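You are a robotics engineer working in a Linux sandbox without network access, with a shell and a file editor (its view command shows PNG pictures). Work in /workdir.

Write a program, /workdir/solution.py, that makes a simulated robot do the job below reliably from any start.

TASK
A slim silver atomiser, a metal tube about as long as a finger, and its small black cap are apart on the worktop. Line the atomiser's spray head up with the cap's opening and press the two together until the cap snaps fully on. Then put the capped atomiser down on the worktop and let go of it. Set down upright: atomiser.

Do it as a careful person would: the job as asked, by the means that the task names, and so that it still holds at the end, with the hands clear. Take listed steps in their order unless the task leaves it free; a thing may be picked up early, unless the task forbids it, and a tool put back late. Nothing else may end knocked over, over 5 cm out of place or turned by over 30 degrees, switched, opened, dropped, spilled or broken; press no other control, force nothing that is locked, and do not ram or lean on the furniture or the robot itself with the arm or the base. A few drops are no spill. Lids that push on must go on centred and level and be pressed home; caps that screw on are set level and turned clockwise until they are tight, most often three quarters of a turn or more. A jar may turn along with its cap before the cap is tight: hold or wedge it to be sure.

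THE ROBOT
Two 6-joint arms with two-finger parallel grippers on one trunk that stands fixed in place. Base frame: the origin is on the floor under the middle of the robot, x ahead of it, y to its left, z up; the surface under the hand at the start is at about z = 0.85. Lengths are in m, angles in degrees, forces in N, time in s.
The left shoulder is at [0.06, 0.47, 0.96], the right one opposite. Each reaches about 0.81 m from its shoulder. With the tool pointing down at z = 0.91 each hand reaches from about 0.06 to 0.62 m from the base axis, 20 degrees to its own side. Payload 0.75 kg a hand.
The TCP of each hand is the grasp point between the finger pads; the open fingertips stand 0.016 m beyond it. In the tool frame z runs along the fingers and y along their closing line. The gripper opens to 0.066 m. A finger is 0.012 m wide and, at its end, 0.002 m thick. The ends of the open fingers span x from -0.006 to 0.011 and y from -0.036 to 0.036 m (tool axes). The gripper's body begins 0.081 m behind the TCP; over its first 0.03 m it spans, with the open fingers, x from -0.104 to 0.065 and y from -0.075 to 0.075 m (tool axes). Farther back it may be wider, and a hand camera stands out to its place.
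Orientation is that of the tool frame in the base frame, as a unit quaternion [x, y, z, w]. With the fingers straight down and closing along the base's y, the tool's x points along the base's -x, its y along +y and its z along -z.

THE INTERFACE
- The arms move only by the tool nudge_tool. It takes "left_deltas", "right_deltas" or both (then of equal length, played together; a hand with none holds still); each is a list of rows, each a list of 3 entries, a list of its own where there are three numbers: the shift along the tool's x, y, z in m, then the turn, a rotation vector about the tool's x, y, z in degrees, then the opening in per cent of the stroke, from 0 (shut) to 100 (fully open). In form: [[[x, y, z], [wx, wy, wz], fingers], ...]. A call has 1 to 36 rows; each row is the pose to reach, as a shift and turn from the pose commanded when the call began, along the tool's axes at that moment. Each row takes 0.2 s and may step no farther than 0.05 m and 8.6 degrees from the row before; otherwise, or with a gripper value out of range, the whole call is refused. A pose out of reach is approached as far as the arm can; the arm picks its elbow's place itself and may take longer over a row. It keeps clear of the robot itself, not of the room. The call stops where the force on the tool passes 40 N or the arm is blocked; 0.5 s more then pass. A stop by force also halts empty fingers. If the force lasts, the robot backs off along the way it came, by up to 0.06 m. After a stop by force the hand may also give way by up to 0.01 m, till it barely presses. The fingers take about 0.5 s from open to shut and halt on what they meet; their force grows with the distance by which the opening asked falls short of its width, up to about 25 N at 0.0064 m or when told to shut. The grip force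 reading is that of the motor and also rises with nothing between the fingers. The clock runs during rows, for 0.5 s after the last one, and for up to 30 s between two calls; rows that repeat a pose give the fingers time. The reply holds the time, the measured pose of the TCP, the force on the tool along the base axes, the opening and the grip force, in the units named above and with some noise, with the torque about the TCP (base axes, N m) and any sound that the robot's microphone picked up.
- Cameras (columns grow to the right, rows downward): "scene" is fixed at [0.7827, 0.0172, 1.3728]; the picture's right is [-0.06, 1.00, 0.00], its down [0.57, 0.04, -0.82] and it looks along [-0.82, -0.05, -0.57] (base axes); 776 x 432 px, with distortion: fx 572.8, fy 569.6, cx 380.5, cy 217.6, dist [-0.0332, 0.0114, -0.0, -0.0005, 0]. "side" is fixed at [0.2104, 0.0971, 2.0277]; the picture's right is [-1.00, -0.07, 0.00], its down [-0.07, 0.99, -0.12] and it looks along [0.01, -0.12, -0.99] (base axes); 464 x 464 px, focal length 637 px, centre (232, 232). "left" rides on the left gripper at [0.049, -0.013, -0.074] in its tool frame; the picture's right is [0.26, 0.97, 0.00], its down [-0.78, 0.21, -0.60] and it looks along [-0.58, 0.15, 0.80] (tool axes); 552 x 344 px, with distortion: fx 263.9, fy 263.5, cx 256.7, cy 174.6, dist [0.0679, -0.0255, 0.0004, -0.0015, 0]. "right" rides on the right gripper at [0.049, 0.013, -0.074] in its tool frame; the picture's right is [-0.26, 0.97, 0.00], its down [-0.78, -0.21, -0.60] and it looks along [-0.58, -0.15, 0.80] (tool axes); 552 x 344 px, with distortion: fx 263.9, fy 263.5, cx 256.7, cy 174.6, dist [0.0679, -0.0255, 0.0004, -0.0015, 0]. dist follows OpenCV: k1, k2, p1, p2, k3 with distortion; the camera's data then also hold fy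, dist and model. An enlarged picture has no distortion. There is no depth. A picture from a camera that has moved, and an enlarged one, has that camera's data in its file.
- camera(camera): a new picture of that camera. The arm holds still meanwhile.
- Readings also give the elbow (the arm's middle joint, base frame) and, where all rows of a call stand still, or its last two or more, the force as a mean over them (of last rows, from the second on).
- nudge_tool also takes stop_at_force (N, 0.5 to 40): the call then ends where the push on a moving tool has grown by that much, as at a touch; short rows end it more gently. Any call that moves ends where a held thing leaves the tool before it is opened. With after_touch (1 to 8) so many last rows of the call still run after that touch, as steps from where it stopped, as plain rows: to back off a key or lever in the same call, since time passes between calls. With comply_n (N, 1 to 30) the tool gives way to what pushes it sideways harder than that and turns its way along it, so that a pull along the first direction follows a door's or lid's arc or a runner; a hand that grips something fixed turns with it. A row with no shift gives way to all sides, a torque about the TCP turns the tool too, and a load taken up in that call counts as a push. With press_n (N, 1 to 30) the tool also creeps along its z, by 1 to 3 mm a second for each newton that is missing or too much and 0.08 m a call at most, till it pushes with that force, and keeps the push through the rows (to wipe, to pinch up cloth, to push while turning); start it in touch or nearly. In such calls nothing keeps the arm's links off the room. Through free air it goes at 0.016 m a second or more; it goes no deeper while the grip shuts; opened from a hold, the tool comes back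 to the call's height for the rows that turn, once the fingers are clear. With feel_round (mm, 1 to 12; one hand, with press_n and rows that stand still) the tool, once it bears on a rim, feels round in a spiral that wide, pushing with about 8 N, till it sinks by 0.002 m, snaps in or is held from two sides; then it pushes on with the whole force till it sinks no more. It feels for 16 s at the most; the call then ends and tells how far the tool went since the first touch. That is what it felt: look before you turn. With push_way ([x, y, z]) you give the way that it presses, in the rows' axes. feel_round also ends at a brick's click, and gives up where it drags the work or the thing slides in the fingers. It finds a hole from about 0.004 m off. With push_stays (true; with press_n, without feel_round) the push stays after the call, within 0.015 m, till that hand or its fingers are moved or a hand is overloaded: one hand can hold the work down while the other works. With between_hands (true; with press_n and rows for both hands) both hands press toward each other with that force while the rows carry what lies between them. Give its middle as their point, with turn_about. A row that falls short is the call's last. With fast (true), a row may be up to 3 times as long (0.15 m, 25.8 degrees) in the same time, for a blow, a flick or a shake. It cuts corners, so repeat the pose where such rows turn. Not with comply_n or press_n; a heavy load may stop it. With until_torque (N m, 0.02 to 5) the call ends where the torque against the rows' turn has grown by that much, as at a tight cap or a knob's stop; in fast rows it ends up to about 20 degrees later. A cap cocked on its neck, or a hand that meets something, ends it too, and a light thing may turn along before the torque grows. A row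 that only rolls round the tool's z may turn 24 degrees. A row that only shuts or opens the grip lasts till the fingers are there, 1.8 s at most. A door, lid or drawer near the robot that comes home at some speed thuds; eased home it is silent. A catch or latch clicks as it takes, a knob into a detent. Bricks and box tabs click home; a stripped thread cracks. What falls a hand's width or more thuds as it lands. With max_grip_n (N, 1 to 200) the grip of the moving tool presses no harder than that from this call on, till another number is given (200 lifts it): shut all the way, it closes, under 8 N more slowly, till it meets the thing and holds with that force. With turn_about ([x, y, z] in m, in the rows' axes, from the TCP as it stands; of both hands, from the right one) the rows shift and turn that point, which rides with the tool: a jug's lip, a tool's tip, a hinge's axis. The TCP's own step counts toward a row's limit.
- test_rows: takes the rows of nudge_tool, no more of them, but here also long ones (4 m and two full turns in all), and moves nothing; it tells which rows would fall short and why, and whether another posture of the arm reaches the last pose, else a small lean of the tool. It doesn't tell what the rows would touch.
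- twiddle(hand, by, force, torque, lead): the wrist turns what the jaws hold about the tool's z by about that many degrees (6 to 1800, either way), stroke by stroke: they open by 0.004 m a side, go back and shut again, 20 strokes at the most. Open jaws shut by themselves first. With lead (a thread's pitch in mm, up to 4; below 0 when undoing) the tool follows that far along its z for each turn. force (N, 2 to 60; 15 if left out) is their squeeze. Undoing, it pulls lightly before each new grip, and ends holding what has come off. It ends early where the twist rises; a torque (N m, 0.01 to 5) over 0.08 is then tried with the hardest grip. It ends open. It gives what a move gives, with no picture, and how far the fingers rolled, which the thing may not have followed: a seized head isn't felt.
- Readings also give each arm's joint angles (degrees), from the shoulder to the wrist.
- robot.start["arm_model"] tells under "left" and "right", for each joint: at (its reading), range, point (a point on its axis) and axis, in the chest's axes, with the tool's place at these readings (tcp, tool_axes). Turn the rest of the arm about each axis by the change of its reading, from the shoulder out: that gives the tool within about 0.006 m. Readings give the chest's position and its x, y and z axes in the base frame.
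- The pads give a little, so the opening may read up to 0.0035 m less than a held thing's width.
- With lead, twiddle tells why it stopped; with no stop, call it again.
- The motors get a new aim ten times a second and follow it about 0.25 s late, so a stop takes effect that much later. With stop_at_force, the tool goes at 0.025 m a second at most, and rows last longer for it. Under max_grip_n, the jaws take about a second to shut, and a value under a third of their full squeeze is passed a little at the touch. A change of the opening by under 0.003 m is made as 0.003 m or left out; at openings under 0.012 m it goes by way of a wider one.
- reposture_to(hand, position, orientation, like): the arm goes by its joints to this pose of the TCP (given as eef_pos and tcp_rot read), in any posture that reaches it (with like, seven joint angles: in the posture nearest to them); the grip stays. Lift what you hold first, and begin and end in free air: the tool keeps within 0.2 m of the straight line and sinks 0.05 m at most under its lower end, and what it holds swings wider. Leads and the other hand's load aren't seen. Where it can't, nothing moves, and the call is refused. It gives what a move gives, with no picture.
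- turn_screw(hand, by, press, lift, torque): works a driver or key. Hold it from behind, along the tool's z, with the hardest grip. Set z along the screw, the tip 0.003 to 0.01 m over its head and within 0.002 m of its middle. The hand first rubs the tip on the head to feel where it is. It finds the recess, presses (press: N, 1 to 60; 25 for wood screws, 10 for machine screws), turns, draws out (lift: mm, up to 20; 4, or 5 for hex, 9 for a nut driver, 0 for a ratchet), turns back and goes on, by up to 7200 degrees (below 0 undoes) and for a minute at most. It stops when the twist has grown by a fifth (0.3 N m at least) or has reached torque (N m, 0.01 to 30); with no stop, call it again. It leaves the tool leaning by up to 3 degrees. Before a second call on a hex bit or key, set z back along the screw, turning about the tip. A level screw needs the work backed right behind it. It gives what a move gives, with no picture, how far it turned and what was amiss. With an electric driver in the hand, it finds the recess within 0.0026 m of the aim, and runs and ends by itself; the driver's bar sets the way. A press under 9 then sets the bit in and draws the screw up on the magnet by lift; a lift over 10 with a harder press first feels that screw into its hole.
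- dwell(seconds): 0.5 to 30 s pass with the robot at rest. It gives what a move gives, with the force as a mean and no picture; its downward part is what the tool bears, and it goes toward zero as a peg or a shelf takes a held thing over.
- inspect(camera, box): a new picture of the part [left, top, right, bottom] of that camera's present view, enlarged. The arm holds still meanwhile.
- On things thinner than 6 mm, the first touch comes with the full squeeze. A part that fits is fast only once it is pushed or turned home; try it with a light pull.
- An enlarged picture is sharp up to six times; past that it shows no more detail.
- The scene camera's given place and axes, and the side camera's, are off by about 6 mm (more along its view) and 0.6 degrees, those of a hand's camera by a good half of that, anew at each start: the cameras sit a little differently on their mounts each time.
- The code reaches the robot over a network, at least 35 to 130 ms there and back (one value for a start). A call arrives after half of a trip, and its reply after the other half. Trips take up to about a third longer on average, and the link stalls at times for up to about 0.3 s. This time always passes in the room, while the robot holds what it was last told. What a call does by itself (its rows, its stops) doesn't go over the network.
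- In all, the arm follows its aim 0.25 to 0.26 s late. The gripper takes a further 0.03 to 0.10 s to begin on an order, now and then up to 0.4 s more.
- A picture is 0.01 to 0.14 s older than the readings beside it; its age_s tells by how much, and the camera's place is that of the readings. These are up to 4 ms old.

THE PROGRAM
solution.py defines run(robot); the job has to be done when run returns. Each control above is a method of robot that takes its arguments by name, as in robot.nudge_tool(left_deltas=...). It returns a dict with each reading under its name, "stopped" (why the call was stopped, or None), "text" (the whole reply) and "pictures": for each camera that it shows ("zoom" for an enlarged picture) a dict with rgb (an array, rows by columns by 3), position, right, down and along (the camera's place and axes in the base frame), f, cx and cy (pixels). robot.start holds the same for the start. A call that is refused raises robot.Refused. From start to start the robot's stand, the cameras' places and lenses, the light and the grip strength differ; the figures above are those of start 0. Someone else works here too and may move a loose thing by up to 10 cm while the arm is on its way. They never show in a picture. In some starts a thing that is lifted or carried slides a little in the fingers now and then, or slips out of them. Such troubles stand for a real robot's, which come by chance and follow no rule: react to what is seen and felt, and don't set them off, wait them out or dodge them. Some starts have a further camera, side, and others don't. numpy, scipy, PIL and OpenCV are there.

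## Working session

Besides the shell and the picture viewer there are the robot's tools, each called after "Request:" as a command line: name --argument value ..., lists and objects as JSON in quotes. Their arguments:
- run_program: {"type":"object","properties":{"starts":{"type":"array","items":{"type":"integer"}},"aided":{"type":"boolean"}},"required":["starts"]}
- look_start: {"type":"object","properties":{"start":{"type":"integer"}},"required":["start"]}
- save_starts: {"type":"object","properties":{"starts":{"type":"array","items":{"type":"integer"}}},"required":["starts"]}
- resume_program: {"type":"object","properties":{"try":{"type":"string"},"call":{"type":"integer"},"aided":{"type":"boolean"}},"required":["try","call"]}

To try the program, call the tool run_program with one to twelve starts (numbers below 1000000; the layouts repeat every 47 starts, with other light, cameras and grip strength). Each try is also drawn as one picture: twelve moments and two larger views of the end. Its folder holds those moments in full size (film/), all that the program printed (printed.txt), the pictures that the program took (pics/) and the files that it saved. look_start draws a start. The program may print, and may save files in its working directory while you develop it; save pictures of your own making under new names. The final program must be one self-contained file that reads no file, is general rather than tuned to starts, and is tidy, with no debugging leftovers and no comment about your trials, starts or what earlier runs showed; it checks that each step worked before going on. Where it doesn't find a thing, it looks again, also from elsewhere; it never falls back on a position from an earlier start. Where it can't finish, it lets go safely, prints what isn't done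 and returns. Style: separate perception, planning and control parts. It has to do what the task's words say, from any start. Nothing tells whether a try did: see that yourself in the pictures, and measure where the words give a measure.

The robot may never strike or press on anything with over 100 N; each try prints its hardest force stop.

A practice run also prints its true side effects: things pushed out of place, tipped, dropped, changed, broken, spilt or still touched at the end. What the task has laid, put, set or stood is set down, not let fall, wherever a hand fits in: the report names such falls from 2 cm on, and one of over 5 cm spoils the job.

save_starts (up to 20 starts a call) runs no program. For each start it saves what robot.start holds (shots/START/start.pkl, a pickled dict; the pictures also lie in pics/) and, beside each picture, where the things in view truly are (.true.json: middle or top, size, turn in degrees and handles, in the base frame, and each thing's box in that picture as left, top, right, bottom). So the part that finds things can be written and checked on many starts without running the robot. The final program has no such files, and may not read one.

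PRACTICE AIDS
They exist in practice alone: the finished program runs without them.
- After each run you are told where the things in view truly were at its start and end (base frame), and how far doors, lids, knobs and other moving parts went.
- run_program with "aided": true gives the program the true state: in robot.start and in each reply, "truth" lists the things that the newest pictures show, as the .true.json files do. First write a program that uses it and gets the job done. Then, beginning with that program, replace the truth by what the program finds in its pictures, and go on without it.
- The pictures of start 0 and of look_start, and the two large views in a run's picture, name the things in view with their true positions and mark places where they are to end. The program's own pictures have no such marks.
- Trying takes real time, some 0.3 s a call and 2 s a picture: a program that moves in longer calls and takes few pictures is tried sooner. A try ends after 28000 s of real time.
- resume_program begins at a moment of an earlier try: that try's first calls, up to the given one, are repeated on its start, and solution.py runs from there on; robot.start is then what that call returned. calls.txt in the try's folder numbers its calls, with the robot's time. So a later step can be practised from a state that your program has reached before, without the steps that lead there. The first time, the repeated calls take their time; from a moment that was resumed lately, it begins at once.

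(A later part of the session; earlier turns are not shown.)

```bash
cd /workdir && cat src/p0_head.py src/p1_fit.py
```

```text
"""Cap a slim atomiser with two hands and stand it upright on the worktop.

One hand takes the tube and holds it upright with its foot on the worktop. The other takes the cap,
centres it over the spray head under both hand cameras and presses it home. The capped tube is then
lifted, put down and let go. All lengths are in metres, all forces in newtons.
"""
import re
from collections import namedtuple
from itertools import islice

import cv2
import numpy as np
from scipy.spatial.transform import Rotation

MM = 0.001
DEG = np.pi / 180
UP = np.array([0.0, 0.0, 1.0])
TABLE_Z = 0.85

# The parts as stacks of cylinders (radius, from, to) along their axes. The tube's axis runs from its
# foot to its head, the cap's from its opening to its closed end.
RADIUS = 7.75 * MM
SHOULDER = 66.3 * MM
TUBE_LENGTH = 86 * MM
CAP_LENGTH = 25 * MM
BORE = 6.0 * MM
Shape = namedtuple("Shape", "name sections black")
TUBE = Shape("atomiser", ((RADIUS, 0, SHOULDER), (5.2 * MM, SHOULDER, 78.5 * MM), (4.2 * MM, 78.5 * MM, TUBE_LENGTH)), False)
CAP = Shape("cap", ((RADIUS, 0, CAP_LENGTH),), True)
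CAPPED = Shape("capped atomiser", ((RADIUS, 0, SHOULDER), (RADIUS, SHOULDER, SHOULDER + CAP_LENGTH)), False)


# ======================================================================================= geometry

def unit(v):
    return np.asarray(v, float) / np.linalg.norm(v, axis=-1, keepdims=True)


def level(v):
    """The horizontal part of a vector."""
    return np.array([v[0], v[1], 0.0])


def distance(a, b):
    return np.linalg.norm(a - b, axis=-1)


def azimuth(v):
    return np.arctan2(v[1], v[0])


def heading(angle):
    return np.array([np.cos(angle), np.sin(angle), 0.0])


def angle_between(a, b):
    return np.arctan2(np.linalg.norm(np.cross(a, b)), np.dot(a, b))


def turn(rotvec):
    return cv2.Rodrigues(np.asarray(rotvec, float))[0]


def rotvec(matrix):
    return Rotation.from_matrix(matrix).as_rotvec()


def turn_onto(a, b):
    """The smallest rotation that takes direction a to direction b."""
    normal = np.cross(a, b)
    return turn(normal / (np.linalg.norm(normal) + 1e-12) * angle_between(a, b))


class Frame(namedtuple("Frame", "p R")):
    """A place and the matrix of its axes."""

    def __matmul__(self, other):
        if isinstance(other, Part):
            return other._replace(foot=self.p + self.R @ other.foot, axis=self.R @ other.axis)
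        return Frame(self.p + self.R @ other.p, self.R @ other.R)

    def inverse(self):
        return Frame(-self.R.T @ self.p, self.R.T)

    def place(self, points):
        return self.p + points @ self.R.T

    def angle_to(self, other):
        return np.linalg.norm(rotvec(self.R.T @ other.R))

    def shifted(self, by):
        return Frame(self.p + by, self.R)

    def turned(self, rotation, about):
        return Frame(about + rotation @ (self.p - about), rotation @ self.R)


class Part(namedtuple("Part", "shape foot axis score", defaults=(0.0,))):
    """A shape in a pose, and how well a picture bore that out (0 to 1)."""

    @property
    def length(self):
        return self.shape.sections[-1][2]

    @property
    def middle(self):
        return self.at(self.length / 2)

    @property
    def standing(self):
        return abs(self.axis[2]) > 0.7

    @property
    def top(self):
        return self.at(self.length)

    @property
    def ends(self):
        return [self.foot, self.top]

    def at(self, height):
        return self.foot + height * self.axis

    def circle(self, height, radius, count):
        angles = np.arange(count) * 2 * np.pi / count
        return self.at(height) + radius * np.c_[np.cos(angles), np.sin(angles)] @ np.linalg.svd(self.axis[None])[2][1:]

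    def laid_flat(self):
        axis = unit(level(self.axis))
        return self._replace(foot=level(self.middle) + (TABLE_Z + RADIUS) * UP - self.length / 2 * axis, axis=axis)

    def reversed(self):
        return self._replace(foot=self.top, axis=-self.axis)


def cap_of(capped):
    return Part(CAP, capped.at(SHOULDER), capped.axis)


def best_of(parts):
    return max(parts, key=lambda part: part.score)


# ===================================================================================== perception

# How much of a fitted outline must lie on edges.
FAINTLY_SEEN, SEEN, CLEARLY_SEEN = 0.17, 0.3, 0.37


def is_clear(part):
    """Whether a part found in a search can hardly be something else. Black things show sharper edges."""
    return part.score > SEEN + 0.12 * part.shape.black


class View:
    """A picture with its camera, and the fingers that may be in the way."""

    def __init__(self, picture, frame=None, fingers=None):
        self.fingers = fingers
        self.rgb = np.ascontiguousarray(picture["rgb"])
        self.frame = frame or self.given_frame(picture)
        self.focal = np.array([picture["f"], picture.get("fy", picture["f"])], float)
        self.centre = np.array([picture["cx"], picture["cy"]], float)
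        self.dist = [float(k) for k in picture.get("dist", [0] * 5)]
        self.size = np.array(self.rgb.shape[1::-1])

    @staticmethod
    def given_frame(picture):
        axes = np.array([picture["right"], picture["down"], picture["along"]], float).T
        return Frame(np.array(picture["position"], float), Rotation.from_matrix(axes).as_matrix())

    def pixels(self, x, y, z):
        """Columns and rows of points given in the camera's frame."""
        z = np.maximum(z, 0.005)
        x, y = x / z, y / z
        if any(self.dist):
            k1, k2, p1, p2 = self.dist[:4]
            r2 = np.minimum(x * x + y * y, 2.0)
            scale = 1 + r2 * (k1 + k2 * r2) + 2 * (p1 * y + p2 * x)
            x, y = x * scale + p2 * r2, y * scale + p1 * r2
        return x * float(self.focal[0]) + float(self.centre[0]), y * float(self.focal[1]) + float(self.centre[1])

    def project(self, points):
        local = (np.asarray(points) - self.frame.p) @ self.frame.R
        return np.stack(self.pixels(local[..., 0], local[..., 1], local[..., 2]), axis=-1)

    def shows(self, points, margin=0):
        uv = self.project(points)
        ahead = (np.asarray(points) - self.frame.p) @ self.frame.R[:, 2] > 0.01
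        return ahead & np.all((uv >= margin) & (uv <= self.size - 1 - margin), axis=-1)

    def in_sight(self, points, margin):
        """Which points show and are not behind the fingers, grown by the margin."""
        shown = self.shows(points, 3)
        return shown & ~self.fingers.cover(points, self.frame.p, margin) if self.fingers else shown

    def greys(self, points):
        """The brightness at those of the points that are in sight."""
        points = np.asarray(points)
        columns, rows = np.rint(self.project(points[self.in_sight(points, 0.5 * MM)])).astype(int).T
        return self.rgb[rows, columns].mean(axis=1)

    def scale_at(self, point):
        """Pixels per metre."""
        return self.focal[0] / max((point - self.frame.p) @ self.frame.R[:, 2], 0.02)


class EdgeMap:
    """For each direction, how clearly a sharp edge with that normal runs through each pixel (0 to 1).

    Faint edges count almost as much as strong ones, soft shading does not count. With dark_inside,
    only edges count that get brighter along the normal.
    """

    BINS = 12

    def __init__(self, view, box, dark_inside):
        low = np.clip(np.floor(box[0]), 0, view.size - 16).astype(int)
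        high = np.clip(np.ceil(box[1]), low + 16, view.size).astype(int)
        self.low = low
        image = view.rgb[low[1]:high[1], low[0]:high[0]].astype(np.float32)
        grey = image.mean(axis=2)
        colour = np.dstack([grey, 0.5 * (image[..., 0] - image[..., 2])])
        along_normal, against_normal = [], []
        y, x = np.mgrid[-7:8, -7:8].astype(np.float32)
        for angle in np.arange(self.BINS) * np.pi / self.BINS:
            n, t = x * np.cos(angle) + y * np.sin(angle), y * np.cos(angle) - x * np.sin(angle)
            fine, wide = (n * np.exp(-0.5 * (n / s) ** 2 - 0.5 * (t / 2.8) ** 2) for s in (0.9, 2.2))
            fine, wide = (cv2.filter2D(colour, -1, k / np.sum(k * n), borderType=cv2.BORDER_REPLICATE) for k in (fine, wide))
            slope = np.hypot(fine[..., 0], fine[..., 1])
            sharp = np.maximum(slope - 0.8 * np.hypot(wide[..., 0], wide[..., 1]), 0)
            peak = cv2.dilate(sharp, ((np.abs(n) <= 2.1) & (np.abs(t) <= 0.71)).astype(np.uint8))
            floor = 0.35 + 5 * np.percentile(sharp, 65)
            strength = sharp ** 2 / (peak ** 2 + floor ** 2) * (0.75 + 0.25 * peak / (peak + 4))
            along_normal.append((strength, fine[..., 0] > 0, slope))
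        strongest = np.max([slope for _, _, slope in along_normal], axis=0) + 1e-3
        planes = [(s * np.clip(slope / strongest * 2.2 - 0.6, 0, 1), rising) for s, rising, slope in along_normal]
        if dark_inside:
            self.planes = [s * rising for s, rising in planes] + [s * ~rising for s, rising in planes]
        else:
            self.planes = [s for s, _ in planes]
        self.planes = [np.pad(plane.astype(np.float32), 1) for plane in self.planes]
        any_edge = np.max([s for s, _ in planes], axis=0).astype(np.float32)
        clutter = cv2.GaussianBlur(cv2.dilate(any_edge ** 2, None), (0, 0), 1)
        self.clutter = np.pad(np.maximum(clutter - np.percentile(clutter, 60), 0), 1)
        self.spread(0)

    def spread(self, pixels):
        """Widen the edges, so that a rough pose already feels them."""
        planes = self.planes
        if pixels:
            disc = cv2.getStructuringElement(cv2.MORPH_ELLIPSE, (2 * int(pixels / 2 + 0.5) + 1,) * 2)
            planes = [cv2.GaussianBlur(cv2.dilate(plane, disc), (0, 0), pixels / 2) for plane in planes]
            planes = [np.pad(plane[1:-1, 1:-1], 1) for plane in planes]
        self.stack = np.vstack(planes + [self.clutter])

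    def sample(self, u, v, normal, any_direction=False):
        height, width = self.planes[0].shape
        index = np.rint(normal * (self.BINS / np.pi)).astype(np.int32) % len(self.planes)
        index = np.where(any_direction, len(self.planes), index)
        u = np.clip(u - float(self.low[0] - 1), 0, width - 1)
        v = np.clip(v - float(self.low[1] - 1), 0, height - 1) + index * height
        return cv2.remap(self.stack, u.astype(np.float32), v.astype(np.float32), cv2.INTER_LINEAR)


def search(edges, merit, dimensions, spreads, population=220, rounds=14):
    """Differential evolution from a unit normal prior, on ever sharper edges. Returns the best vector."""
    rng = np.random.default_rng(0)
    pool = rng.normal(size=(population * 8, dimensions))

    def value_of(x):
        return merit(x) - 0.006 * np.sum(x * x, axis=1)

    for spread in spreads:
        edges.spread(spread)
        value = value_of(pool)
        keep = np.argsort(-value)[:population]
        pool, value = pool[keep], value[keep]
        for _ in range(rounds if spread else 2 * rounds):
            elite = pool[rng.choice(np.argsort(-value)[:population // (4 if spread else 10)], population)]
            step = rng.uniform(0.3, 0.9, (population, 1))
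            trial = pool + step * (pool[rng.permutation(population)] - pool[rng.permutation(population)])
            trial += (elite - pool) * rng.uniform(0, 0.5 if spread else 1.0, (population, 1))
            trial_value = value_of(trial)
            better = trial_value > value
            pool[better], value[better] = trial[better], trial_value[better]
    return pool[np.argmax(value)]


def hidden_by(part, points, eye, margin=-0.15 * MM):
    """Which points the part, grown by the margin, covers from the eye."""
    along = np.r_[np.arange(0.4, 12, 0.6), np.arange(12, 90, 2.0)] * MM
    probes = points[:, None] + unit(eye - points)[:, None] * along[:, None] - part.foot
    height = probes @ part.axis
    radius = np.linalg.norm(probes - height[..., None] * part.axis, axis=-1)
    inside = [(radius < r + margin) & (height > z0 - margin) & (height < z1 + margin) for r, z0, z1 in part.shape.sections]
    return np.any(inside, axis=(0, 2))


class Outline:
    """Sample points on the visible edges of a part, tied to the side that faces the camera.

    behind is a part that may hide this one, opening adds the edge of the cap's bore, and alone adds
    a band round the part where edges count against it.
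    """

    def __init__(self, view, part, behind=None, opening=False, alone=False):
        self.view, eye = view, view.frame.p
        self.rows = self._edge_rows(part, eye, opening)
        points = self.points(part)
        keep = view.in_sight(points, 0.3 * MM) & ~hidden_by(part, points, eye)
        if behind:
            keep &= ~hidden_by(behind, points, eye)
        self.share = self.rows[keep, 5].sum() / self.rows[:, 5].sum()
        self.rows = self.rows[keep]
        self.total = self.rows[:, 5].sum()
        if alone:
            self.rows = np.vstack([self.rows, self._band_rows(part)])

    @staticmethod
    def _edge_rows(part, eye, opening):
        """Rows of radius, height, way round (-1 to 1 on the near side, up to 3 on the far), on an arc, outward, weight.

        The near rim of a black face shows only at a grazing angle, where the face shines.
        """
        sections, rows = part.shape.sections, []
        for i, (r, z0, z1) in enumerate(sections):
            count = int(np.clip((z1 - z0) / (1.1 * MM), 6, 28))
            weight = (8 if part.shape.black else 4.5) * ((z1 - z0) / (12 * MM)) ** 0.35 / count
            for z in z0 + (np.arange(count) + 0.5) / count * (z1 - z0):
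                rows += [(r, z, side, 0, side, weight) for side in (-1, 1)]
            for z, outward, neighbour in ((z0, -1, i - 1), (z1, 1, i + 1)):
                beyond = sections[neighbour][0] if 0 <= neighbour < len(sections) else 0
                if beyond > r or (beyond == r and outward < 0):
                    continue
                facing = unit(eye - part.at(z)) @ part.axis * outward
                if facing <= 0 or beyond == r:
                    near, far = 0.6, 0
                elif part.shape.black:
                    near, far = (0.45, 0.45) if facing < 0.3 else (0, 0.6)
                else:
                    near, far = 0.3, 0.6
                for k in np.linspace(-0.85, 0.85, 11):
                    rows += [(r, z, k, 1, outward, near), (r, z, 2 + k, 1, outward, far)]
                    if opening and outward < 0 and far:
                        rows += [(BORE, z, k, 1, 1, 0.5), (BORE, z, 2 + k, 1, -1, 0.5)]
        return np.array([row for row in rows if row[5]], np.float32)

    def _band_rows(self, part):
        eye, inner = self.view.frame.p, max(0.7 * MM, 3.5 / self.view.scale_at(part.middle))
        rows = np.array([(r, z, side, 0, side, -1 if 0 < z < min(SHOULDER, part.length) else -2.5)
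                         for r in np.arange(0.9, 14, 1.5) * MM for side in (-1, 1)
                         for z in np.arange(-0.021, part.length + 0.021, 2.5 * MM) + r / 3], np.float32)
        points = self.points(part, rows)
        beyond = points + 0.03 * unit(points - eye)
        in_band = hidden_by(part, beyond, eye, inner + 3.5 * MM) & ~hidden_by(part, beyond, eye, inner)
        rows = rows[in_band & self.view.in_sight(points, 2 * MM)]
        rows[:, 5] *= 1.5 * self.total / max(-rows[:, 5].sum(), 1)
        return rows

    def _local(self, foot, axis, rows):
        """Points, their tangents and outward directions in the camera's frame, each (3, poses, samples)."""
        camera = self.view.frame
        foot, axis = ((foot - camera.p) @ camera.R).astype(np.float32), (axis @ camera.R).astype(np.float32)
        toward = axis * np.sum(foot * axis, axis=1, keepdims=True) - foot
        distance = np.linalg.norm(toward, axis=1, keepdims=True)
        toward /= distance
        across = np.cross(axis, toward)
        foot, axis, toward, across = (v.T[:, :, None] for v in (foot, axis, toward, across))
        r, z, k, on_arc, outward, _ = rows.T
        limb = np.arccos(np.minimum(r / distance, 0.95))
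        angle = np.where(k > 1, np.float32(np.pi) + (k - 2) * (np.float32(np.pi) - limb), k * limb)
        cos, sin = np.cos(angle), np.sin(angle)
        radial = cos * toward + sin * across
        tangent = np.where(on_arc > 0, (cos * across - sin * toward) * np.where(k > 1, outward, -outward), axis * outward)
        return foot + z * axis + r * radial, tangent

    def points(self, part, rows=None):
        local = self._local(part.foot[None], part.axis[None], self.rows if rows is None else rows)[0]
        return self.view.frame.place(local[:, 0].T)

    def support(self, edges, foot, axis):
        """Per pose, the weighted share of the outline that lies on edges."""
        (x, y, z), (tx, ty, tz) = self._local(foot, axis, self.rows)
        u, v = self.view.pixels(x, y, z)
        normal = np.arctan2(tx * z - x * tz, y * tz - ty * z)
        return edges.sample(u, v, normal, self.rows[:, 5] < 0) @ self.rows[:, 5] / self.total


def fit_part(view, guess, shift, lean, pivot=None, **outline_options):
    """The pose near the guess whose outline fits the picture best.

    shift holds up to three displacements, lean up to two changes of the axis; each is one standard
    deviation of the guess's error. The part leans about the height pivot on its axis.
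    """
    shift, lean = np.reshape(shift, (-1, 3)), np.reshape(lean, (-1, 3))
    pivot = guess.length / 2 if pivot is None else pivot
    part = guess
    for narrowing in (1.0, 0.25):
        outline = Outline(view, part, **outline_options)
        if outline.share < 0.15:
            return part._replace(score=0.0)
        start = part

        def poses(x):
            axis = unit(start.axis + narrowing * x[:, len(shift):] @ lean)
            return start.at(pivot) + narrowing * x[:, :len(shift)] @ shift - pivot * axis, axis

        if narrowing == 1.0:
            scale = view.scale_at(guess.at(pivot))
            reach = scale * (np.linalg.norm(shift, axis=1).max() + 0.3 * guess.length * np.linalg.norm(lean))
            pixels = view.project(outline.points(part))
            edges = EdgeMap(view, (pixels.min(axis=0) - 3 * reach - 12, pixels.max(axis=0) + 3 * reach + 12), guess.shape.black)
        widest = np.clip(narrowing * reach / 4, 1.5, 12)
        spreads = [s for s in (widest, widest / 2, widest / 4) if s > 1.2] + [0]
        best = search(edges, lambda x: outline.support(edges, *poses(x)), len(shift) + len(lean), spreads)
        foot, axis = poses(best[None])
        part = Part(guess.shape, foot[0], axis[0], float(outline.support(edges, foot, axis)[0]))
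    return part


def weigh_by_tone(view, part):
    """Halves the score of an atomiser whose head end is black although it is bare, or bright although it is capped."""
    across = sight_axes(view, part)[0]
    head = view.greys([part.at(z) + side * across for z in np.linspace(69, 84, 12) * MM for side in np.linspace(-3, 3, 7) * MM])
    if part.shape is CAP or len(head) < 65:
        return part
    is_black = np.percentile(head, 75) < 0.35 * np.percentile(view.rgb.mean(axis=2), 90)
    return part if is_black == (part.shape is CAPPED) else part._replace(score=part.score / 2)


def orient_cap(view, cap):
    """The cap turned the right way round, if one of its ends shows well: the open one is a ring round a darker hole."""
    near_end = cap if unit(view.frame.p - cap.middle) @ cap.axis < 0 else cap.reversed()
    if unit(near_end.foot - view.frame.p) @ near_end.axis < 0.25 or view.scale_at(cap.middle) < 3 / MM:
        return cap
    hole, ring = (view.greys(near_end.circle(0, radius, 40)) for radius in (BORE / 2, (BORE + RADIUS) / 2))
    if min(len(hole), len(ring)) < 20:
        return cap
    return near_end if np.median(hole) + 2 < 0.45 * np.median(ring) else near_end.reversed()


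def fit_resting(view, guess, spread, alone):
    """Fit a part that stands or lies on the worktop."""
    if guess.standing:
        lean = np.eye(3)[:2] * 3 * DEG
    else:
        lean = [np.cross(UP, guess.axis) * min(spread / guess.length, 0.3), UP * 2.5 * DEG]
    part = fit_part(view, guess, np.diag([spread, spread, spread if view.fingers else 3 * MM]), lean, alone=alone)
    return weigh_by_tone(view, part._replace(score=part.score * min(Outline(view, part).share / 0.6, 1)))


def fit_held(view, guess, grip_height, slack):
    """Fit a part between the view's own fingers, where it can only slide and turn in the plane of the pads."""
    closing = view.fingers.tool.R[:, 1]
    across = np.cross(guess.axis, closing)
    shift = [guess.axis * 4 * MM * slack, across * 2.5 * MM * slack, closing * 0.5 * MM]
    return fit_part(view, guess, shift, [across * 5 * DEG * slack, closing * 0.7 * DEG], grip_height)


def sight_axes(view, part):
    """Directions at a part's top: across it in the picture, along it in the picture, and away from the eye."""
    away = unit(part.top - view.frame.p)
    sideways = unit(np.cross(away, part.axis))
    return np.array([sideways, np.cross(sideways, away), away])


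def fit_upright(view, guess, spread, pivot, **outline_options):
    """Fit a part that the other hand holds about upright. Its depth is the least certain."""
    shift = sight_axes(view, guess) * [[spread], [spread], [1.5 * spread]]
    return fit_part(view, guess, shift, np.eye(3)[:2] * 3 * DEG, pivot, **outline_options)


def weighted_mean(estimates):
    """Fuses (vector, three directions, the standard deviations along them) into one vector."""
    weights = [directions.T @ np.diag(np.power(deviations, -2.0)) @ directions for _, directions, deviations in estimates]
    return np.linalg.solve(sum(weights), sum(weight @ vector for weight, (vector, _, _) in zip(weights, estimates)))


# Tube and cap in one arm's readings, with the errors of the cap's offset and lean along three directions.
Sighting = namedtuple("Sighting", "tube cap directions offset_errors lean_errors")


def sighting_in(view, tube, cap, lean_error):
    """A view is exact sideways and vague in depth, so two views from different sides complete each other."""
    return Sighting(tube, cap, sight_axes(view, tube), np.array([0.2, 0.8, 4]) * MM, np.array([lean_error, 3 * DEG, 3 * DEG]))


def tube_under(cap, sightings):
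    """Where the tube is, given where the cap is and how the sightings show the two to each other."""
    offsets, axes = [], []
    for seen in sightings:
        upright = turn_onto(seen.tube.axis, UP)
        directions = seen.directions @ upright.T
        offsets.append((upright @ (seen.cap.foot - seen.tube.top), directions, seen.offset_errors))
        axes.append((upright @ seen.cap.axis, directions, seen.lean_errors))
    axis = turn_onto(unit(weighted_mean(axes)), UP) @ cap.axis
    top = cap.foot - turn_onto(UP, axis) @ weighted_mean(offsets)
    return Part(TUBE, top - TUBE_LENGTH * axis, axis)
```

```bash
cd /workdir && cat src/p2_map.py src/p3_cam.py
```

```text
Blob = namedtuple("Blob", "middle direction length width darkness isolation")


class TopView:
    """A picture redrawn as a map of the worktop within the arms' reach."""

    CELL = 1.5 * MM
    CORNER, EXTENT = np.array([0.16, -0.5]), np.array([0.52, 1.0])

    def __init__(self, view):
        self.view = view
        cells = np.moveaxis(np.indices((self.EXTENT / self.CELL).astype(int)), 0, -1)
        self.places = np.dstack([self.CORNER + cells * self.CELL, np.full(cells.shape[:2], TABLE_Z + RADIUS)])
        pixels = view.project(self.places).astype(np.float32)
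        grey = cv2.remap(cv2.cvtColor(view.rgb, cv2.COLOR_RGB2GRAY), pixels, None, cv2.INTER_LINEAR, borderMode=cv2.BORDER_REPLICATE)
        self.seen = view.shows(self.places)
        self.grey = cv2.GaussianBlur(grey.astype(np.float32), (0, 0), 0.7) + 4
        self.ground = cv2.medianBlur(grey, 51).astype(np.float32) + 4

    def blobs(self):
        """Small patches that are darker than the surface around them."""
        if not self.seen.any():
            return
        on_worktop = self.seen & (self.ground > 0.55 * np.percentile(self.ground[self.seen], 92))
        shade = (1 - self.grey / self.ground) * on_worktop
        for threshold in (0.1, 0.22, 0.55):
            mask = cv2.morphologyEx((shade > threshold).astype(np.uint8), cv2.MORPH_CLOSE, np.ones((5, 5), np.uint8))
            count, labels, stats, _ = cv2.connectedComponentsWithStats(mask)
            for label in range(1, count):
                column, row, columns, rows, area = stats[label]
                if area < 50 or max(columns, rows) > 110:
                    continue
                window = np.s_[max(row - 10, 0):row + rows + 10, max(column - 10, 0):column + columns + 10]
                inside = labels[window] == label
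                distance = cv2.distanceTransform((~inside).astype(np.uint8), cv2.DIST_L2, 3)
                ring = self.grey[window][(distance > 4) & (distance < 10)]
                places = self.places[window][inside]
                across, along = np.linalg.eigh(np.cov(places[:, :2].T))[1].T
                (a0, a1), (b0, b1) = (np.percentile(places[:, :2] @ way, [1, 99]) for way in (along, across))
                middle = np.r_[along * (a0 + a1) / 2 + across * (b0 + b1) / 2, places[0, 2]]
                isolation = np.mean(np.abs(ring / np.median(ring) - 1) < 0.12)
                if self.view.in_sight(middle[None], MM)[0]:
                    yield Blob(middle, np.r_[along, 0], a1 - a0, b1 - b0, np.percentile(shade[window][inside], 60), isolation)

    def footprint(self, part, directions):
        """How far the part's image on the map extends along each direction."""
        eye = self.view.frame.p
        points = np.vstack([part.circle(z, r, 12) for r, *ends in part.shape.sections for z in ends])
        places = eye + (points - eye) * ((self.places[0, 0, 2] - eye[2]) / np.minimum(points[:, 2:] - eye[2], -0.01))
        return np.ptp(places @ np.transpose(directions), axis=0)

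    def guesses(self, shape):
        """Resting poses of the shape that would explain a blob, the likeliest first."""
        length, eye, found = shape.sections[-1][2], self.view.frame.p, []
        for blob in self.blobs():
            raised = eye + (blob.middle - eye) * (TABLE_Z + length / 2 - eye[2]) / (blob.middle[2] - eye[2])
            turns = np.arange(4) * np.pi / 4 if shape.black else [0]
            lying = [heading(azimuth(blob.direction) + angle) for angle in turns]
            end_on = angle_between(eye - blob.middle, UP) < 25 * DEG and not shape.black
            for middle, axis in [(raised, UP)] * (not end_on) + [(blob.middle, axis) for axis in lying]:
                part = Part(shape, middle - axis * length / 2, axis)
                expected = self.footprint(part, [blob.direction, np.cross(UP, blob.direction)])
                misfit = (np.array([blob.length, blob.width]) - expected) / (0.15 * expected + [3 * MM, 5 * MM])
                tone = np.clip((blob.darkness - 0.45) / 0.3, 0, 1)
                score = np.exp(-0.5 * misfit @ misfit) * blob.isolation ** 2 * (tone if shape.black else 1 - 0.7 * tone)
                found.append(part._replace(score=score))
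        distinct = []
        for part in sorted(found, key=lambda part: -part.score):
            if part.score > 0.08 and not any(np.linalg.norm(part.middle - other.middle) < 0.015
                                             and abs(part.axis @ other.axis) > 0.9 for other in distinct):
                distinct.append(part)
        return distinct

    def bare(self, parts):
        """Which cells show the even, empty worktop round the parts. The parts themselves count as empty."""
        slope = np.hypot(*np.gradient(np.log(cv2.GaussianBlur(self.grey, (0, 0), 1.2))))
        at_parts = np.any([distance(self.places, part.middle) < 0.02 for part in parts], axis=0)
        even = self.seen & (slope < 0.012) & (self.ground > 0.6 * np.median(self.ground[at_parts]))
        _, labels, stats, _ = cv2.connectedComponentsWithStats((~even).astype(np.uint8))
        area = stats[labels, cv2.CC_STAT_AREA]
        even |= (area < 300) | (area < 4000) & np.isin(labels, labels[at_parts])
        labels = cv2.connectedComponents(cv2.erode(even.astype(np.uint8), np.ones((7, 7))))[1]
        return np.isin(labels, labels[at_parts]) & (labels > 0)


class Fingers:
    """A hand's two fingers, each a wedge that narrows to its tip."""

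    # In the tool's frame, with the fingers shut: the edges that the hand's camera sees against the background.
    EDGES = np.array([[14.5, 15.6, -14], [9.2, 0.2, 16], [-1.0, 0.1, 16], [-11.6, 2.9, -14]]) * MM
    TIP = np.array([7, 0, 16]) * MM

    def __init__(self, tool, width):
        self.tool, self.width = tool, width

    def outline(self):
        """Points on the fingertips' edges and the edges' directions."""
        points, tangents = [], []
        for side in (1, -1):
            corners = (self.EDGES + [0, self.width / 2, 0]) * [1, side, 1]
            for a, b, count in zip(corners, corners[1:], (12, 8, 12)):
                points += [a + (b - a) * (k + 1) / (count + 1) for k in range(count)]
                tangents += [(a - b) * side] * count
        return self.tool.p + np.array(points) @ self.tool.R.T, np.array(tangents) @ self.tool.R.T

    def contain(self, points, margin):
        x, y, z = np.moveaxis((points - self.tool.p) @ self.tool.R, -1, 0)
        back, y = 16 * MM - z, np.abs(y) - self.width / 2
        return ((back > -margin) & (back < 0.12) & (x > -1 * MM - 0.35 * back - margin) & (x < 9.2 * MM + 0.18 * back + margin)
                & (y > 0.06 * back - margin) & (y < 1 * MM + 0.52 * back + margin))

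    def cover(self, points, eye, margin):
        """Which points the fingers hide from the eye."""
        along = np.r_[np.arange(2, 20, 1), np.arange(20, 120, 2)] * MM
        return self.contain(points[:, None] + unit(eye - points)[:, None] * along[:, None], margin).any(axis=1)


def find_mount_error(view, fingers):
    """How far a hand's camera sits from its given place, from where it sees its own fingertips; and the fit's score."""
    points, tangents = fingers.outline()
    pixels = view.project(points)
    edges = EdgeMap(view, (pixels.min(axis=0) - 40, pixels.max(axis=0) + 40), True)
    step = view.project(points + 0.01 * tangents) - pixels
    normal = np.arctan2(-step[:, 0], step[:, 1])
    spread = np.diag([3, 3, 6]) * MM @ view.frame.R.T

    def merit(x):
        seen = view.project(points - (x @ spread)[:, None])
        return edges.sample(seen[..., 0], seen[..., 1], normal).mean(axis=1)

    best = search(edges, merit, 3, (8, 4, 2, 0), population=120)
    return best @ spread, merit(best[None])[0]


class Camera:
    """A fixed camera, or with an arm the one on its hand."""

    def __init__(self, link, name, arm=None):
        self.link, self.name, self.arm = link, name, arm
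        self.first = link.robot.start["pictures"][name]
        self.mount_error, self.calibrated = np.zeros(3), False
        if arm:
            self.mount = arm.frame.inverse() @ View.given_frame(self.first)
            self.calibrate(self.first)

    def calibrate(self, picture):
        """Correct the mount by the open fingertips, if they show clearly."""
        error, score = find_mount_error(View(picture), self.arm.fingers)
        if score > 0.5:
            self.mount_error, self.calibrated = error @ self.arm.frame.R, True

    def view_of(self, picture, frame=None):
        if not self.arm:
            return View(picture)
        frame = frame or View.given_frame(picture)
        return View(picture, frame.shifted(self.arm.frame.R @ self.mount_error), self.arm.fingers)

    @property
    def field(self):
        """Where things would show in a picture taken now."""
        return self.view_of(self.first, self.arm and self.arm.frame @ self.mount)

    def picture(self):
        picture = self.link.call("camera", camera=self.name)["pictures"][self.name]
        if self.arm and not self.calibrated and self.arm.width > 0.06:
            self.calibrate(picture)
        return self.view_of(picture)

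    def close_up(self, points, margin):
        """A view enlarged to the points and a margin around them."""
        field = self.field
        pixels = field.project(points)
        half = np.ptp(pixels, axis=0) / 2 + margin * field.scale_at(np.mean(points, axis=0))
        zoom = np.clip(np.min(field.size / 2 / half), 1, 6)
        if zoom < 1.15:
            return self.picture()
        half = field.size / 2 / zoom
        middle = np.clip((pixels.min(axis=0) + pixels.max(axis=0)) / 2, half, field.size - half)
        box = [int(round(edge)) for edge in np.r_[middle - half, middle + half]]
        return self.view_of(self.link.call("inspect", camera=self.name, box=box)["pictures"]["zoom"])

    def check(self, part, spread):
        """The resting part as it is seen now, near where it is thought to be, or None."""
        view = self.close_up(part.ends, RADIUS + 2.5 * spread)
        seen = fit_resting(view, part, spread, alone=False)
        if seen.score < SEEN:
            return None
        return orient_cap(view, seen) if part.shape is CAP else seen

    def find(self, shape, earlier=None):
        """Search the whole picture for a resting part, first near where it was earlier. None if it doesn't show."""
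        guesses = TopView(self.picture()).guesses(shape)
        if earlier:
            guesses.sort(key=lambda guess: distance(guess.middle, earlier.middle) / 0.15 - np.log(guess.score))
        found = []
        for _ in range(4):
            if not guesses or any(map(is_clear, found)):
                break
            place = guesses[0].middle
            rivals = [guess for guess in guesses if distance(guess.middle, place) < 0.025]
            guesses = [guess for guess in guesses if distance(guess.middle, place) >= 0.025]
            found.append(self.decide(rivals, earlier))
        found = [part for part in found if part.score > (CLEARLY_SEEN if shape is CAP else FAINTLY_SEEN)]
        return best_of(found) if found else None

    def decide(self, rivals, earlier):
        """The best of several poses for one blob, by an enlarged picture."""
        view = self.close_up(rivals[0].ends, 0.025)
        if rivals[0].shape is not CAP:
            rivals = rivals + [rival.reversed() for rival in rivals if not rival.standing]
            return best_of(fit_resting(view, rival, 7 * MM, alone=True) for rival in rivals)
        fits = [fit_resting(view, rival, 7 * MM, alone=True) for rival in rivals]
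        cap = max(fits, key=lambda fit: fit.score + 0.06 * fit.standing)
        if earlier and not cap.standing and cap.axis @ earlier.axis < 0:
            cap = cap.reversed()
        return orient_cap(view, cap)
```

```bash
cd /workdir && cat src/p4_plan.py src/p5_arm.py
```

```text
# ======================================================================================= planning

class Kinematics:
    """One arm's chain of six joints."""

    JOINTS = [0, 1, 3, 4, 5, 6]

    def __init__(self, start, side):
        model = start["arm_model"][side]
        chest = Frame(np.array(start["chest position"], float), np.array(start["chest axes"], float).T)
        self.zero = np.radians(model["at"])[self.JOINTS]
        self.limits = np.radians(model["range"])[self.JOINTS].T + [[3 * DEG], [-3 * DEG]]
        self.points = chest.place(np.array(model["point"])[self.JOINTS])
        self.axes = unit(np.array(model["axis"])[self.JOINTS] @ chest.R.T)
        self.tool = chest @ Frame(np.array(model["tcp"]), Rotation.from_matrix(np.transpose(model["tool_axes"])).as_matrix())
        self.shoulder = self.points[1]
        self.side = np.sign(self.shoulder[1])

    def chain(self, joints):
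        """The tool's frame and its Jacobian."""
        link, points, axes = Frame(np.zeros(3), np.eye(3)), [], []
        for point, axis, angle in zip(self.points, self.axes, joints - self.zero):
            points.append(link.place(point))
            axes.append(link.R @ axis)
            rotation = turn(axis * angle)
            link = link @ Frame(point - rotation @ point, rotation)
        tool = link @ self.tool
        return tool, np.vstack([np.cross(axes, tool.p - np.array(points)).T, np.transpose(axes)])

    def pose(self, joints):
        return self.chain(joints)[0]

    def approach(self, frame, joints, rounds=40):
        """The joint angles, found from the given ones, that come nearest to the frame, and the distance left."""
        weights = np.array([1, 1, 1, 0.2, 0.2, 0.2])
        for _ in range(rounds):
            tool, jacobian = self.chain(joints)
            error = weights * np.r_[frame.p - tool.p, rotvec(frame.R @ tool.R.T)]
            if error @ error < 1e-11:
                break
            jacobian = weights[:, None] * jacobian
            damping = (1e-6 + 0.05 * error @ error) * np.eye(6)
            joints = np.clip(joints + np.linalg.solve(jacobian.T @ jacobian + damping, jacobian.T @ error), *self.limits)
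        return joints, np.linalg.norm(error)

    def posture(self, frame):
        """Joint angles that reach the frame with the elbow up and bent and the wrist bent forward, or None.

        Between two such postures the wrist never straightens, where it would follow rows badly.
        """
        for forearm in (0, 90, -90):
            for roll in (0, 120, -120):
                joints, error = self.approach(frame, np.r_[self.zero[:3], np.radians([forearm, 55, roll])])
                if error < 0.5 * MM and joints[4] > 10 * DEG and joints[2] > 20 * DEG:
                    return joints
        return None

    def reaches(self, *frames):
        return all(self.posture(frame) is not None for frame in frames)

    def bearing(self, point):
        return azimuth(point - self.shoulder)

    def swing(self, start, goal, keeps_clear):
        """A path that turns all joints evenly, with the shoulder raised wherever keeps_clear asks for it."""
        path = []
        for joints in np.linspace(start, goal, int(np.abs(goal - start).max() / (4 * DEG)) + 3)[1:-1]:
            for _ in range(25):
                tool, jacobian = self.chain(joints)
                if keeps_clear(tool):
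                    break
                joints[1] += np.sign(jacobian[2, 1]) * DEG
            path.append(joints)
        return path + [goal]


class Hull:
    """A hand with its camera as boxes in the tool's frame."""

    BODY = np.array([[[-104, -24, -130], [-55, 24, -88]], [[-60, -18, -125], [-15, 18, -100]], [[-25, -75, -111], [25, 75, -81]],
                     [[25, -30, -111], [65, 30, -81]], [[-25, -30, -220], [25, 30, -111]]]) * MM
    FINGERS = np.array([[[-25, -50, -81], [22, 50, -30]], [[-12, -40, -30], [14, 40, 14]]]) * MM

    def __init__(self, tool, held=None):
        self.tool = tool
        grid = np.reshape(np.meshgrid(*[np.linspace(0, 1, count) for count in (3, 5, 3)]), (3, -1)).T
        self.boxes = np.vstack([self.BODY, self.FINGERS])
        points = [low + grid * (high - low) for low, high in self.boxes]
        self.points = tool.place(np.vstack(points + ([np.linspace(*held.ends, 6)] if held else [])))

    @property
    def height(self):
        return self.points[:, 2].min() - TABLE_Z

    def gap(self, other):
        local = self.tool.inverse().place(other.points)[:, None]
        return distance(local, np.clip(local, self.boxes[:, 0], self.boxes[:, 1])).min()


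# Where a held part's axis crosses between the pads, in the tool's frame.
GRIP_POINT = np.array([3, 0, 8]) * MM
# Leaning farther with the camera uppermost, the gripper's body meets the worktop.
MAX_LEAN = 33 * DEG
# The angle between the hands, seen from above, while they work together.
HANDS_APART = 132 * DEG
# The height on a part's axis that is gripped, the fingers' pitch when it is held upright, and what will still do for each.
Grip = namedtuple("Grip", "height pitch heights pitches")
TUBE_GRIP = Grip(41 * MM, 61 * DEG, (28 * MM, 52 * MM), (51 * DEG, 69 * DEG))
GRIPS = {TUBE: TUBE_GRIP, CAPPED: TUBE_GRIP, CAP: Grip(15.5 * MM, 48 * DEG, (8 * MM, 26 * MM), (32 * DEG, 68 * DEG))}
Layout = namedtuple("Layout", "spot holder_toward capper_toward")


def hand_axes(toward, pitch, roll=0.0):
    """The tool's axes with the fingers leaning by pitch from straight down, toward that azimuth.

    Without roll the hand's camera is on the lower side.
    """
    return Rotation.from_euler("ZYZ", [toward, np.pi - pitch, roll]).as_matrix()


def grip_of(held):
    """The gripped height and the pitch of a part given in the tool's frame."""
    return (GRIP_POINT - held.foot) @ held.axis, np.arctan2(-held.axis[0], -held.axis[2])


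def well_held(held):
    grip = GRIPS[held.shape]
    return all(low < value < high for value, (low, high) in zip(grip_of(held), (grip.heights, grip.pitches)))


def at_fingertips(held):
    """Whether a part has slid so far out that only the corners of the pads hold it."""
    miss = held.at(grip_of(held)[0]) - GRIP_POINT
    return miss[2] > 0 and np.linalg.norm(miss) > 7 * MM


def frame_at(part, axes):
    return Frame(part.at(GRIPS[part.shape].height) - axes @ GRIP_POINT, axes)


def working_grip(part, toward):
    """The tool's frame for taking a resting part so that it can then be held upright."""
    pitch = GRIPS[part.shape].pitch
    if part.standing:
        return frame_at(part, turn_onto(UP, part.axis) @ hand_axes(toward, pitch))
    axes = hand_axes(azimuth(-part.axis), min(np.pi / 2 - pitch, MAX_LEAN), np.pi)
    return frame_at(part, turn_onto(level(part.axis), part.axis) @ axes)


def plain_grip(part, toward, lean):
    """The tool's frame for taking a resting part only to move it. The camera then sees the near end of a lying one."""
    if part.standing:
        return working_grip(part if part.axis[2] > 0 else part.reversed(), toward)
    axes = hand_axes(azimuth(nearest_way(part, toward)), lean)
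    return Frame(part.middle - axes @ GRIP_POINT, axes)


def nearest_way(part, toward):
    """Of the two ways along a part, the one nearer to that azimuth."""
    return part.axis if heading(toward) @ part.axis > 0 else -part.axis


def plan_plain_grip(kinematics, part):
    """The azimuth and the least lean of a plain grip that the arm reaches, or None."""
    if part.standing:
        toward = side_approach(kinematics, part.middle)
    else:
        toward = azimuth(nearest_way(part, kinematics.bearing(part.middle)))
    ways = ((toward, lean) for lean in np.radians([0, 25, 45]))
    return next((way for way in ways if can_take(kinematics, part, plain_grip(part, *way))), None)


def stand_off(part, grip, share=1.0):
    """Where a hand looks at a resting part before it closes in, or a share of the way back to there."""
    camera_uppermost = grip.R[2, 0] > 0.1
    return grip.shifted(share * (0.085 * UP + 0.01 * grip.R[:, 0] if camera_uppermost else -0.09 * grip.R[:, 2]))


def can_take(kinematics, part, grip):
    """Whether the arm reaches the grip and its approach, with the hand's body above and on the arm's side of the part."""
    fingers = grip.R[:, 2]
    from_own_side = fingers[2] < -0.3 and fingers @ heading(kinematics.bearing(part.middle)) > -0.01
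    return from_own_side and kinematics.reaches(grip.shifted(-0.015 * UP), stand_off(part, grip))


def upright_frame(held, foot, axis, toward):
    """The tool's frame that gives a held part this foot and this nearly vertical axis."""
    axes = hand_axes(toward, grip_of(held)[1])
    axes = turn_onto(axes @ held.axis, axis) @ axes
    return Frame(foot - axes @ held.foot, axes)


def lying_frame(held, middle, toward):
    """The tool's frame that lays a held part as flat as the hand allows, its foot toward that azimuth."""
    pitch = grip_of(held)[1]
    if pitch > 0:
        axes = hand_axes(toward, np.clip(np.pi / 2 - pitch, -MAX_LEAN, MAX_LEAN), np.pi)
    else:
        axes = hand_axes(toward, np.clip(np.pi / 2 + pitch, -MAX_LEAN, MAX_LEAN))
    return Frame(middle - axes @ held.middle, axes)


def plan_laying(kinematics, held, taker, spots, obstacle):
    """A frame above one of the spots for laying a held part down, if possible the way that the taker needs it, or None."""
    for aside in np.radians([35, 0, 90, -60, 180]):
        frames = (lying_frame(held, spot + 0.045 * UP, taker.bearing(spot) + taker.side * aside) for spot in spots[::3])
        for frame in islice((frame for frame in frames if Hull(frame, held).gap(obstacle) > 0.05), 10):
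            if kinematics.reaches(frame):
                return frame
    return None


def rank_spots(top_views, parts):
    """For each part, places on the worktop, best first: near that part, with empty worktop all round."""
    bare = np.any([top.bare(parts) for top in top_views], axis=0).astype(np.uint8)
    room = cv2.distanceTransform(bare, cv2.DIST_L2, 5)[::10, ::10].ravel() * TopView.CELL
    spots = top_views[0].places[::10, ::10].reshape(-1, 3) - RADIUS * UP
    return [spots[np.argsort(distance(spots, part.middle) + 2 * np.maximum(0.07 - room, 0))[:300]] for part in parts]


def side_approach(kinematics, point):
    """An azimuth for flat fingers at this point that leaves the wrist well bent."""
    return kinematics.bearing(point) + kinematics.side * 24 * DEG


def plan_layout(holder, capper, spots, cap):
    """Where to hold the tube and from which sides, so that both arms reach it and a resting cap can still be taken."""
    for spot in spots:
        capper_toward = side_approach(capper, spot)
        layout = Layout(spot, capper_toward + capper.side * HANDS_APART, capper_toward)
        tube = Part(TUBE, spot, UP)
        holding = working_grip(tube, layout.holder_toward)
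        capping = working_grip(Part(CAP, tube.top, UP), capper_toward)
        if leaves_room(holding, tube, capper, cap) and holder.reaches(holding) and capper.reaches(capping):
            return layout
    return None


def leaves_room(holding, tube, capper, cap):
    """Whether the other hand gets at the resting cap, if there is one, while one holds the tube."""
    if cap is None:
        return True
    grip, obstacle = working_grip(cap, side_approach(capper, cap.middle)), Hull(holding, holding.inverse() @ tube)
    frames = [grip, stand_off(cap, grip), grip.shifted(0.06 * UP)]
    return all(Hull(frame).gap(obstacle) > 0.035 for frame in frames)


def parking_frame(kinematics):
    return Frame(np.array([0.28, 0.27 * kinematics.side, TABLE_Z + 0.2]), hand_axes(-kinematics.side * 40 * DEG, 15 * DEG))


def lookout_frames(kinematics):
    """Poses from which a hand's camera sees its half of the worktop."""
    places = [(0.26, 0.1), (0.38, 0.1), (0.28, 0.3)]
    axes = hand_axes(-kinematics.side * 35 * DEG, 0)
    return [Frame(np.array([x, y * kinematics.side, TABLE_Z + 0.22]), axes) for x, y in places]


# ======================================================================================== control

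class Mishap(Exception):
    """A step did not work out. The job goes on from what is then seen and felt."""


class Link:
    """The robot with its latest readings. The cap is heard to snap as it takes, and to pop as it comes loose."""

    def __init__(self, robot):
        self.robot = robot
        self.reading = robot.start
        self.snapped = False

    def call(self, control, **arguments):
        try:
            reply = getattr(self.robot, control)(**arguments)
        except self.robot.Refused as refusal:
            raise Mishap(f"{control} was refused: {refusal}") from refusal
        if "left_eef_pos" in reply:
            self.reading = reply
        for sound in re.findall(r"snap|pop", " ".join(re.findall(r"heard.*", reply["text"]))):
            self.snapped = sound == "snap"
        return reply


class Arm:
    """Moves one hand along joint paths, aiming ahead by what the soft joints lose to friction and load."""

    SAG = np.radians([0, -0.35, 0, 0, 0, 0])
    FRICTION = np.radians([0.08, 0.8, 0.25, 0.1, 0.1, 0.05])
    STIFFNESS = np.array([200.0, 216.0, 380.0, 60.0, 165.0, 60.0])

    def __init__(self, link, side):
        self.link, self.side = link, side
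        self.kinematics = Kinematics(link.robot.start, side)
        self.aim = self.kinematics.pose(self.joints + self.SAG)
        self.opening = 100.0

    def read(self, name):
        return np.array(self.link.reading[f"{self.side}_{name}"], float)

    @property
    def frame(self):
        return Frame(self.read("eef_pos"), Rotation.from_quat(self.read("tcp_rot")).as_matrix())

    @property
    def joints(self):
        return self.kinematics.approach(self.frame, np.radians(self.read("joint angles"))[Kinematics.JOINTS])[0]

    @property
    def width(self):
        return float(self.read("gripper_width"))

    @property
    def fingers(self):
        return Fingers(self.frame, self.width)

    def send(self, aims, **options):
        """Play the frames as rows. Returns the last reply."""
        for first in range(0, len(aims), 36):
            batch = aims[first:first + 36]
            steps = [self.aim.inverse() @ aim for aim in batch]
            rows = [[step.p.tolist(), np.degrees(rotvec(step.R)).tolist(), self.opening] for step in steps]
            reply = self.link.call("nudge_tool", **{f"{self.side}_deltas": rows}, **options)
            self.aim = self.frame if reply["stopped"] else batch[-1]
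            if reply["stopped"]:
                break
        return reply

    def rows_through(self, aims, stride=0.03):
        """Frames through the joint aims, close enough together to be rows."""
        frames, joints = [self.aim], self.kinematics.approach(self.aim, self.joints)[0]
        for aim in aims:
            for count in range(1, 200):
                more = [self.kinematics.pose(joints + (aim - joints) * k / count) for k in range(1, count + 1)]
                pairs = zip(frames[-1:] + more, more)
                if all(distance(a.p, b.p) < stride and a.angle_to(b) < 8 * DEG for a, b in pairs):
                    break
            frames, joints = frames + more, aim
        return frames[1:]

    def follow(self, path, force=0.0, free=True):
        """Go along a joint path and push down with the force at its end.

        Rows are relative, so after a move through free air the aim is tied anew to where the hand came to rest:
        fully after a long move, by half after a short one, whose scatter would else pass on to the next.
        """
        start, way, last, aims = self.frame, np.zeros(6), self.joints, []
        for joints in path:
            way, last = np.clip(way + (joints - last) / (0.08 * DEG), -1, 1), joints
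            aims.append(joints + self.SAG + way * self.FRICTION)
        aims[-1] = aims[-1] - force * self.kinematics.chain(last)[1][2] / self.STIFFNESS
        rows = self.rows_through(aims)
        reply = self.send(rows + rows[-1:])
        if free and reply["stopped"]:
            raise Mishap(f"the {self.side} arm was stopped: {reply['stopped']}")
        if free:
            joints, share = self.joints, 1.0 if distance(start.p, self.frame.p) > 0.025 else 0.5
            lead = np.clip(aims[-1] - self.SAG - joints, -self.FRICTION, self.FRICTION)
            tied = joints + self.SAG + np.where(np.abs(way) == 1, way * self.FRICTION, lead)
            self.aim = self.kinematics.pose(aims[-1] + share * (tied - aims[-1]))

    def line_through(self, targets, step):
        start, joints, path = self.frame, self.joints, []
        for target in targets:
            twist = rotvec(target.R @ start.R.T)
            count = int(np.ceil(max(1, distance(target.p, start.p) / step, start.angle_to(target) / (4 * DEG))))
            for share in np.arange(1, count + 1) / count:
                frame = Frame(start.p + share * (target.p - start.p), turn(share * twist) @ start.R)
                joints = self.kinematics.approach(frame, joints)[0]
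                path.append(joints)
            start = target
        return path

    def move(self, *targets, step=0.015):
        """Go straight from target to target through free air."""
        self.follow(self.line_through(targets, step))

    def shift(self, by):
        self.move(self.frame.shifted(by))

    def press(self, force):
        """Push down with this force on what the hand bears on; no force eases off."""
        self.follow([self.joints], force, free=False)

    def lower_to_touch(self, at_most, step=4.5 * MM):
        """Go down in short steps till the hand stalls and the force grows, then ease off. Tells whether it touched.

        The force reading includes the joints' friction, which shows while the hand goes freely.
        """
        friction, touched = 11.0, False
        self.follow(self.line_through([self.frame.shifted(-step * UP)], step / 2), free=False)
        for _ in range(int(at_most / step) + 4):
            before = self.frame.p
            stopped = self.send([self.aim.shifted(-step * UP)] * 3)["stopped"]
            sunk, force = (before - self.frame.p)[2], self.read("ft_force")[2]
            touched = bool(stopped) or sunk < step / 2 and force > friction + 5
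            if touched:
                break
            if sunk > 0.75 * step:
                friction = np.clip(force, 6, friction + 1)
        self.press(0)
        return touched

    def feel_round(self, force):
        """Search in a small spiral till what the hand holds sinks, push on down, and ease off."""
        self.send([self.aim] * 10, press_n=force, feel_round=4, push_way=(self.aim.R.T @ -UP).tolist())
        self.aim = self.frame
        self.press(0)

    def set_opening(self, opening):
        self.opening = float(opening)
        self.send([self.aim] * 3)


class Hand(Arm):
    """An arm with its camera and the part that it holds, which is kept in the tool's frame."""

    def __init__(self, link, side):
        super().__init__(link, side)
        self.camera = Camera(link, side, self)
        self.held = None
        self.other = None
        # Free places on the worktop for this hand's part, best first.
        self.spots = None

    @property
    def hull(self):
        return Hull(self.frame, self.held)

    @property
    def load(self):
        self.check_hold()
        return self.frame @ self.held

    def check_hold(self):
        if self.held and not 1.3 * RADIUS < self.width < 2.5 * RADIUS:
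            name, self.held = self.held.shape.name, None
            raise Mishap(f"the {name} is not in the {self.side} hand")

    def send(self, aims, **options):
        reply = super().send(aims, **options)
        self.check_hold()
        return reply

    def swing_to(self, frame):
        """Go to a far or much turned frame, keeping clear of the worktop and the other hand."""
        goal, other = self.kinematics.posture(frame), self.other.hull
        if goal is None:
            raise Mishap(f"the {self.side} arm does not reach its goal")
        ends = [self.hull, Hull(frame, self.held)]
        height, gap = min(0.05, *(hull.height for hull in ends)), min(0.05, *(hull.gap(other) for hull in ends))

        def keeps_clear(tool):
            hull = Hull(tool, self.held)
            return hull.height > height - 2 * MM and hull.gap(other) > gap - 5 * MM

        for _ in range(3):
            self.follow(self.kinematics.swing(self.joints, goal, keeps_clear))
            if distance(self.frame.p, frame.p) < 0.02 and self.frame.angle_to(frame) < 4 * DEG:
                return
        raise Mishap(f"the {self.side} arm falls short of its goal")

    def move(self, *targets, **options):
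        super().move(*targets, **options)
        if distance(self.frame.p, targets[-1].p) > 0.02:
            self.swing_to(targets[-1])

    def park(self):
        """Go out of the way. Tells whether that took a move."""
        frame = parking_frame(self.kinematics)
        is_out = distance(self.frame.p, frame.p) > 0.03
        if is_out:
            self.swing_to(frame)
        return is_out

    def close_in(self, part, grip_for):
        """From the stand-off, bring the open fingers round a resting part under the camera. Returns the part as last seen."""
        def look(guess, spread):
            seen = self.camera.check(guess, spread)
            if seen is None:
                raise Mishap(f"the {part.shape.name} is no longer in front of the {self.side} hand")
            return seen, grip_for(seen)

        self.opening = 75.0
        self.move(stand_off(part, grip_for(part), 0.35))
        part, grip = look(part, 6 * MM)
        for attempt in range(3):
            if part.standing:
                run_up = [stand_off(part, grip, 0.2)] if attempt else []
                self.move(*run_up, grip, step=6 * MM)
                part, grip = look(part, 3 * MM)
                if distance(self.frame.p, grip.p) < (3 + 1.5 * attempt) * MM:
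                    return part
            else:
                self.move(Frame(level(grip.p) + max(self.frame.p[2], grip.p[2] + 0.02) * UP, grip.R))
                if not self.lower_to_touch(self.frame.p[2] - grip.p[2] + 0.02):
                    raise Mishap(f"the {self.side} hand does not find the worktop")
                part, grip = look(part._replace(foot=part.foot + (self.frame.p - grip.p) * UP / 2), 4 * MM)
                miss = grip.p - self.frame.p
                if abs(miss @ part.axis) < 0.06 * part.length + 1.5 * MM and max(abs(miss @ grip.R[:, 1]), -miss[2]) < 7.5 * MM:
                    return part
                self.shift(0.03 * UP)
        raise Mishap(f"the {self.side} hand does not settle round the {part.shape.name}")

    def grasp(self, part):
        """Shut the fingers, which centres the part between them."""
        local = self.frame.inverse() @ part
        height, axis = grip_of(local)[0], unit(local.axis * [1, 0, 1])
        self.set_opening(0)
        self.held = Part(part.shape, local.at(height) * [1, 0, 1] - height * axis, axis)
        self.check_hold()

    def look_at_load(self, shapes):
        """See anew which of the shapes is held and how it sits. Tells whether it was seen and is still held well."""
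        view = self.camera.close_up(self.load.ends, 0.02)
        for slack, enough in ((1, CLEARLY_SEEN + 0.05), (2.5, SEEN)):
            fits = [fit_held(view, self.load._replace(shape=shape), grip_of(self.held)[0], slack) for shape in shapes]
            seen = max(fits, key=lambda fit: weigh_by_tone(view, fit).score)
            if seen.score > enough:
                self.held = self.frame.inverse() @ seen
                return well_held(self.held)
        return False

    def let_go(self):
        """Open a little first, so that the part settles between the fingers, then draw back."""
        standing, self.held = self.load.standing, None
        self.set_opening(30)
        self.set_opening(75)
        self.shift(-0.05 * self.frame.R[:, 2] + 0.01 * UP if standing else 0.06 * UP)
```

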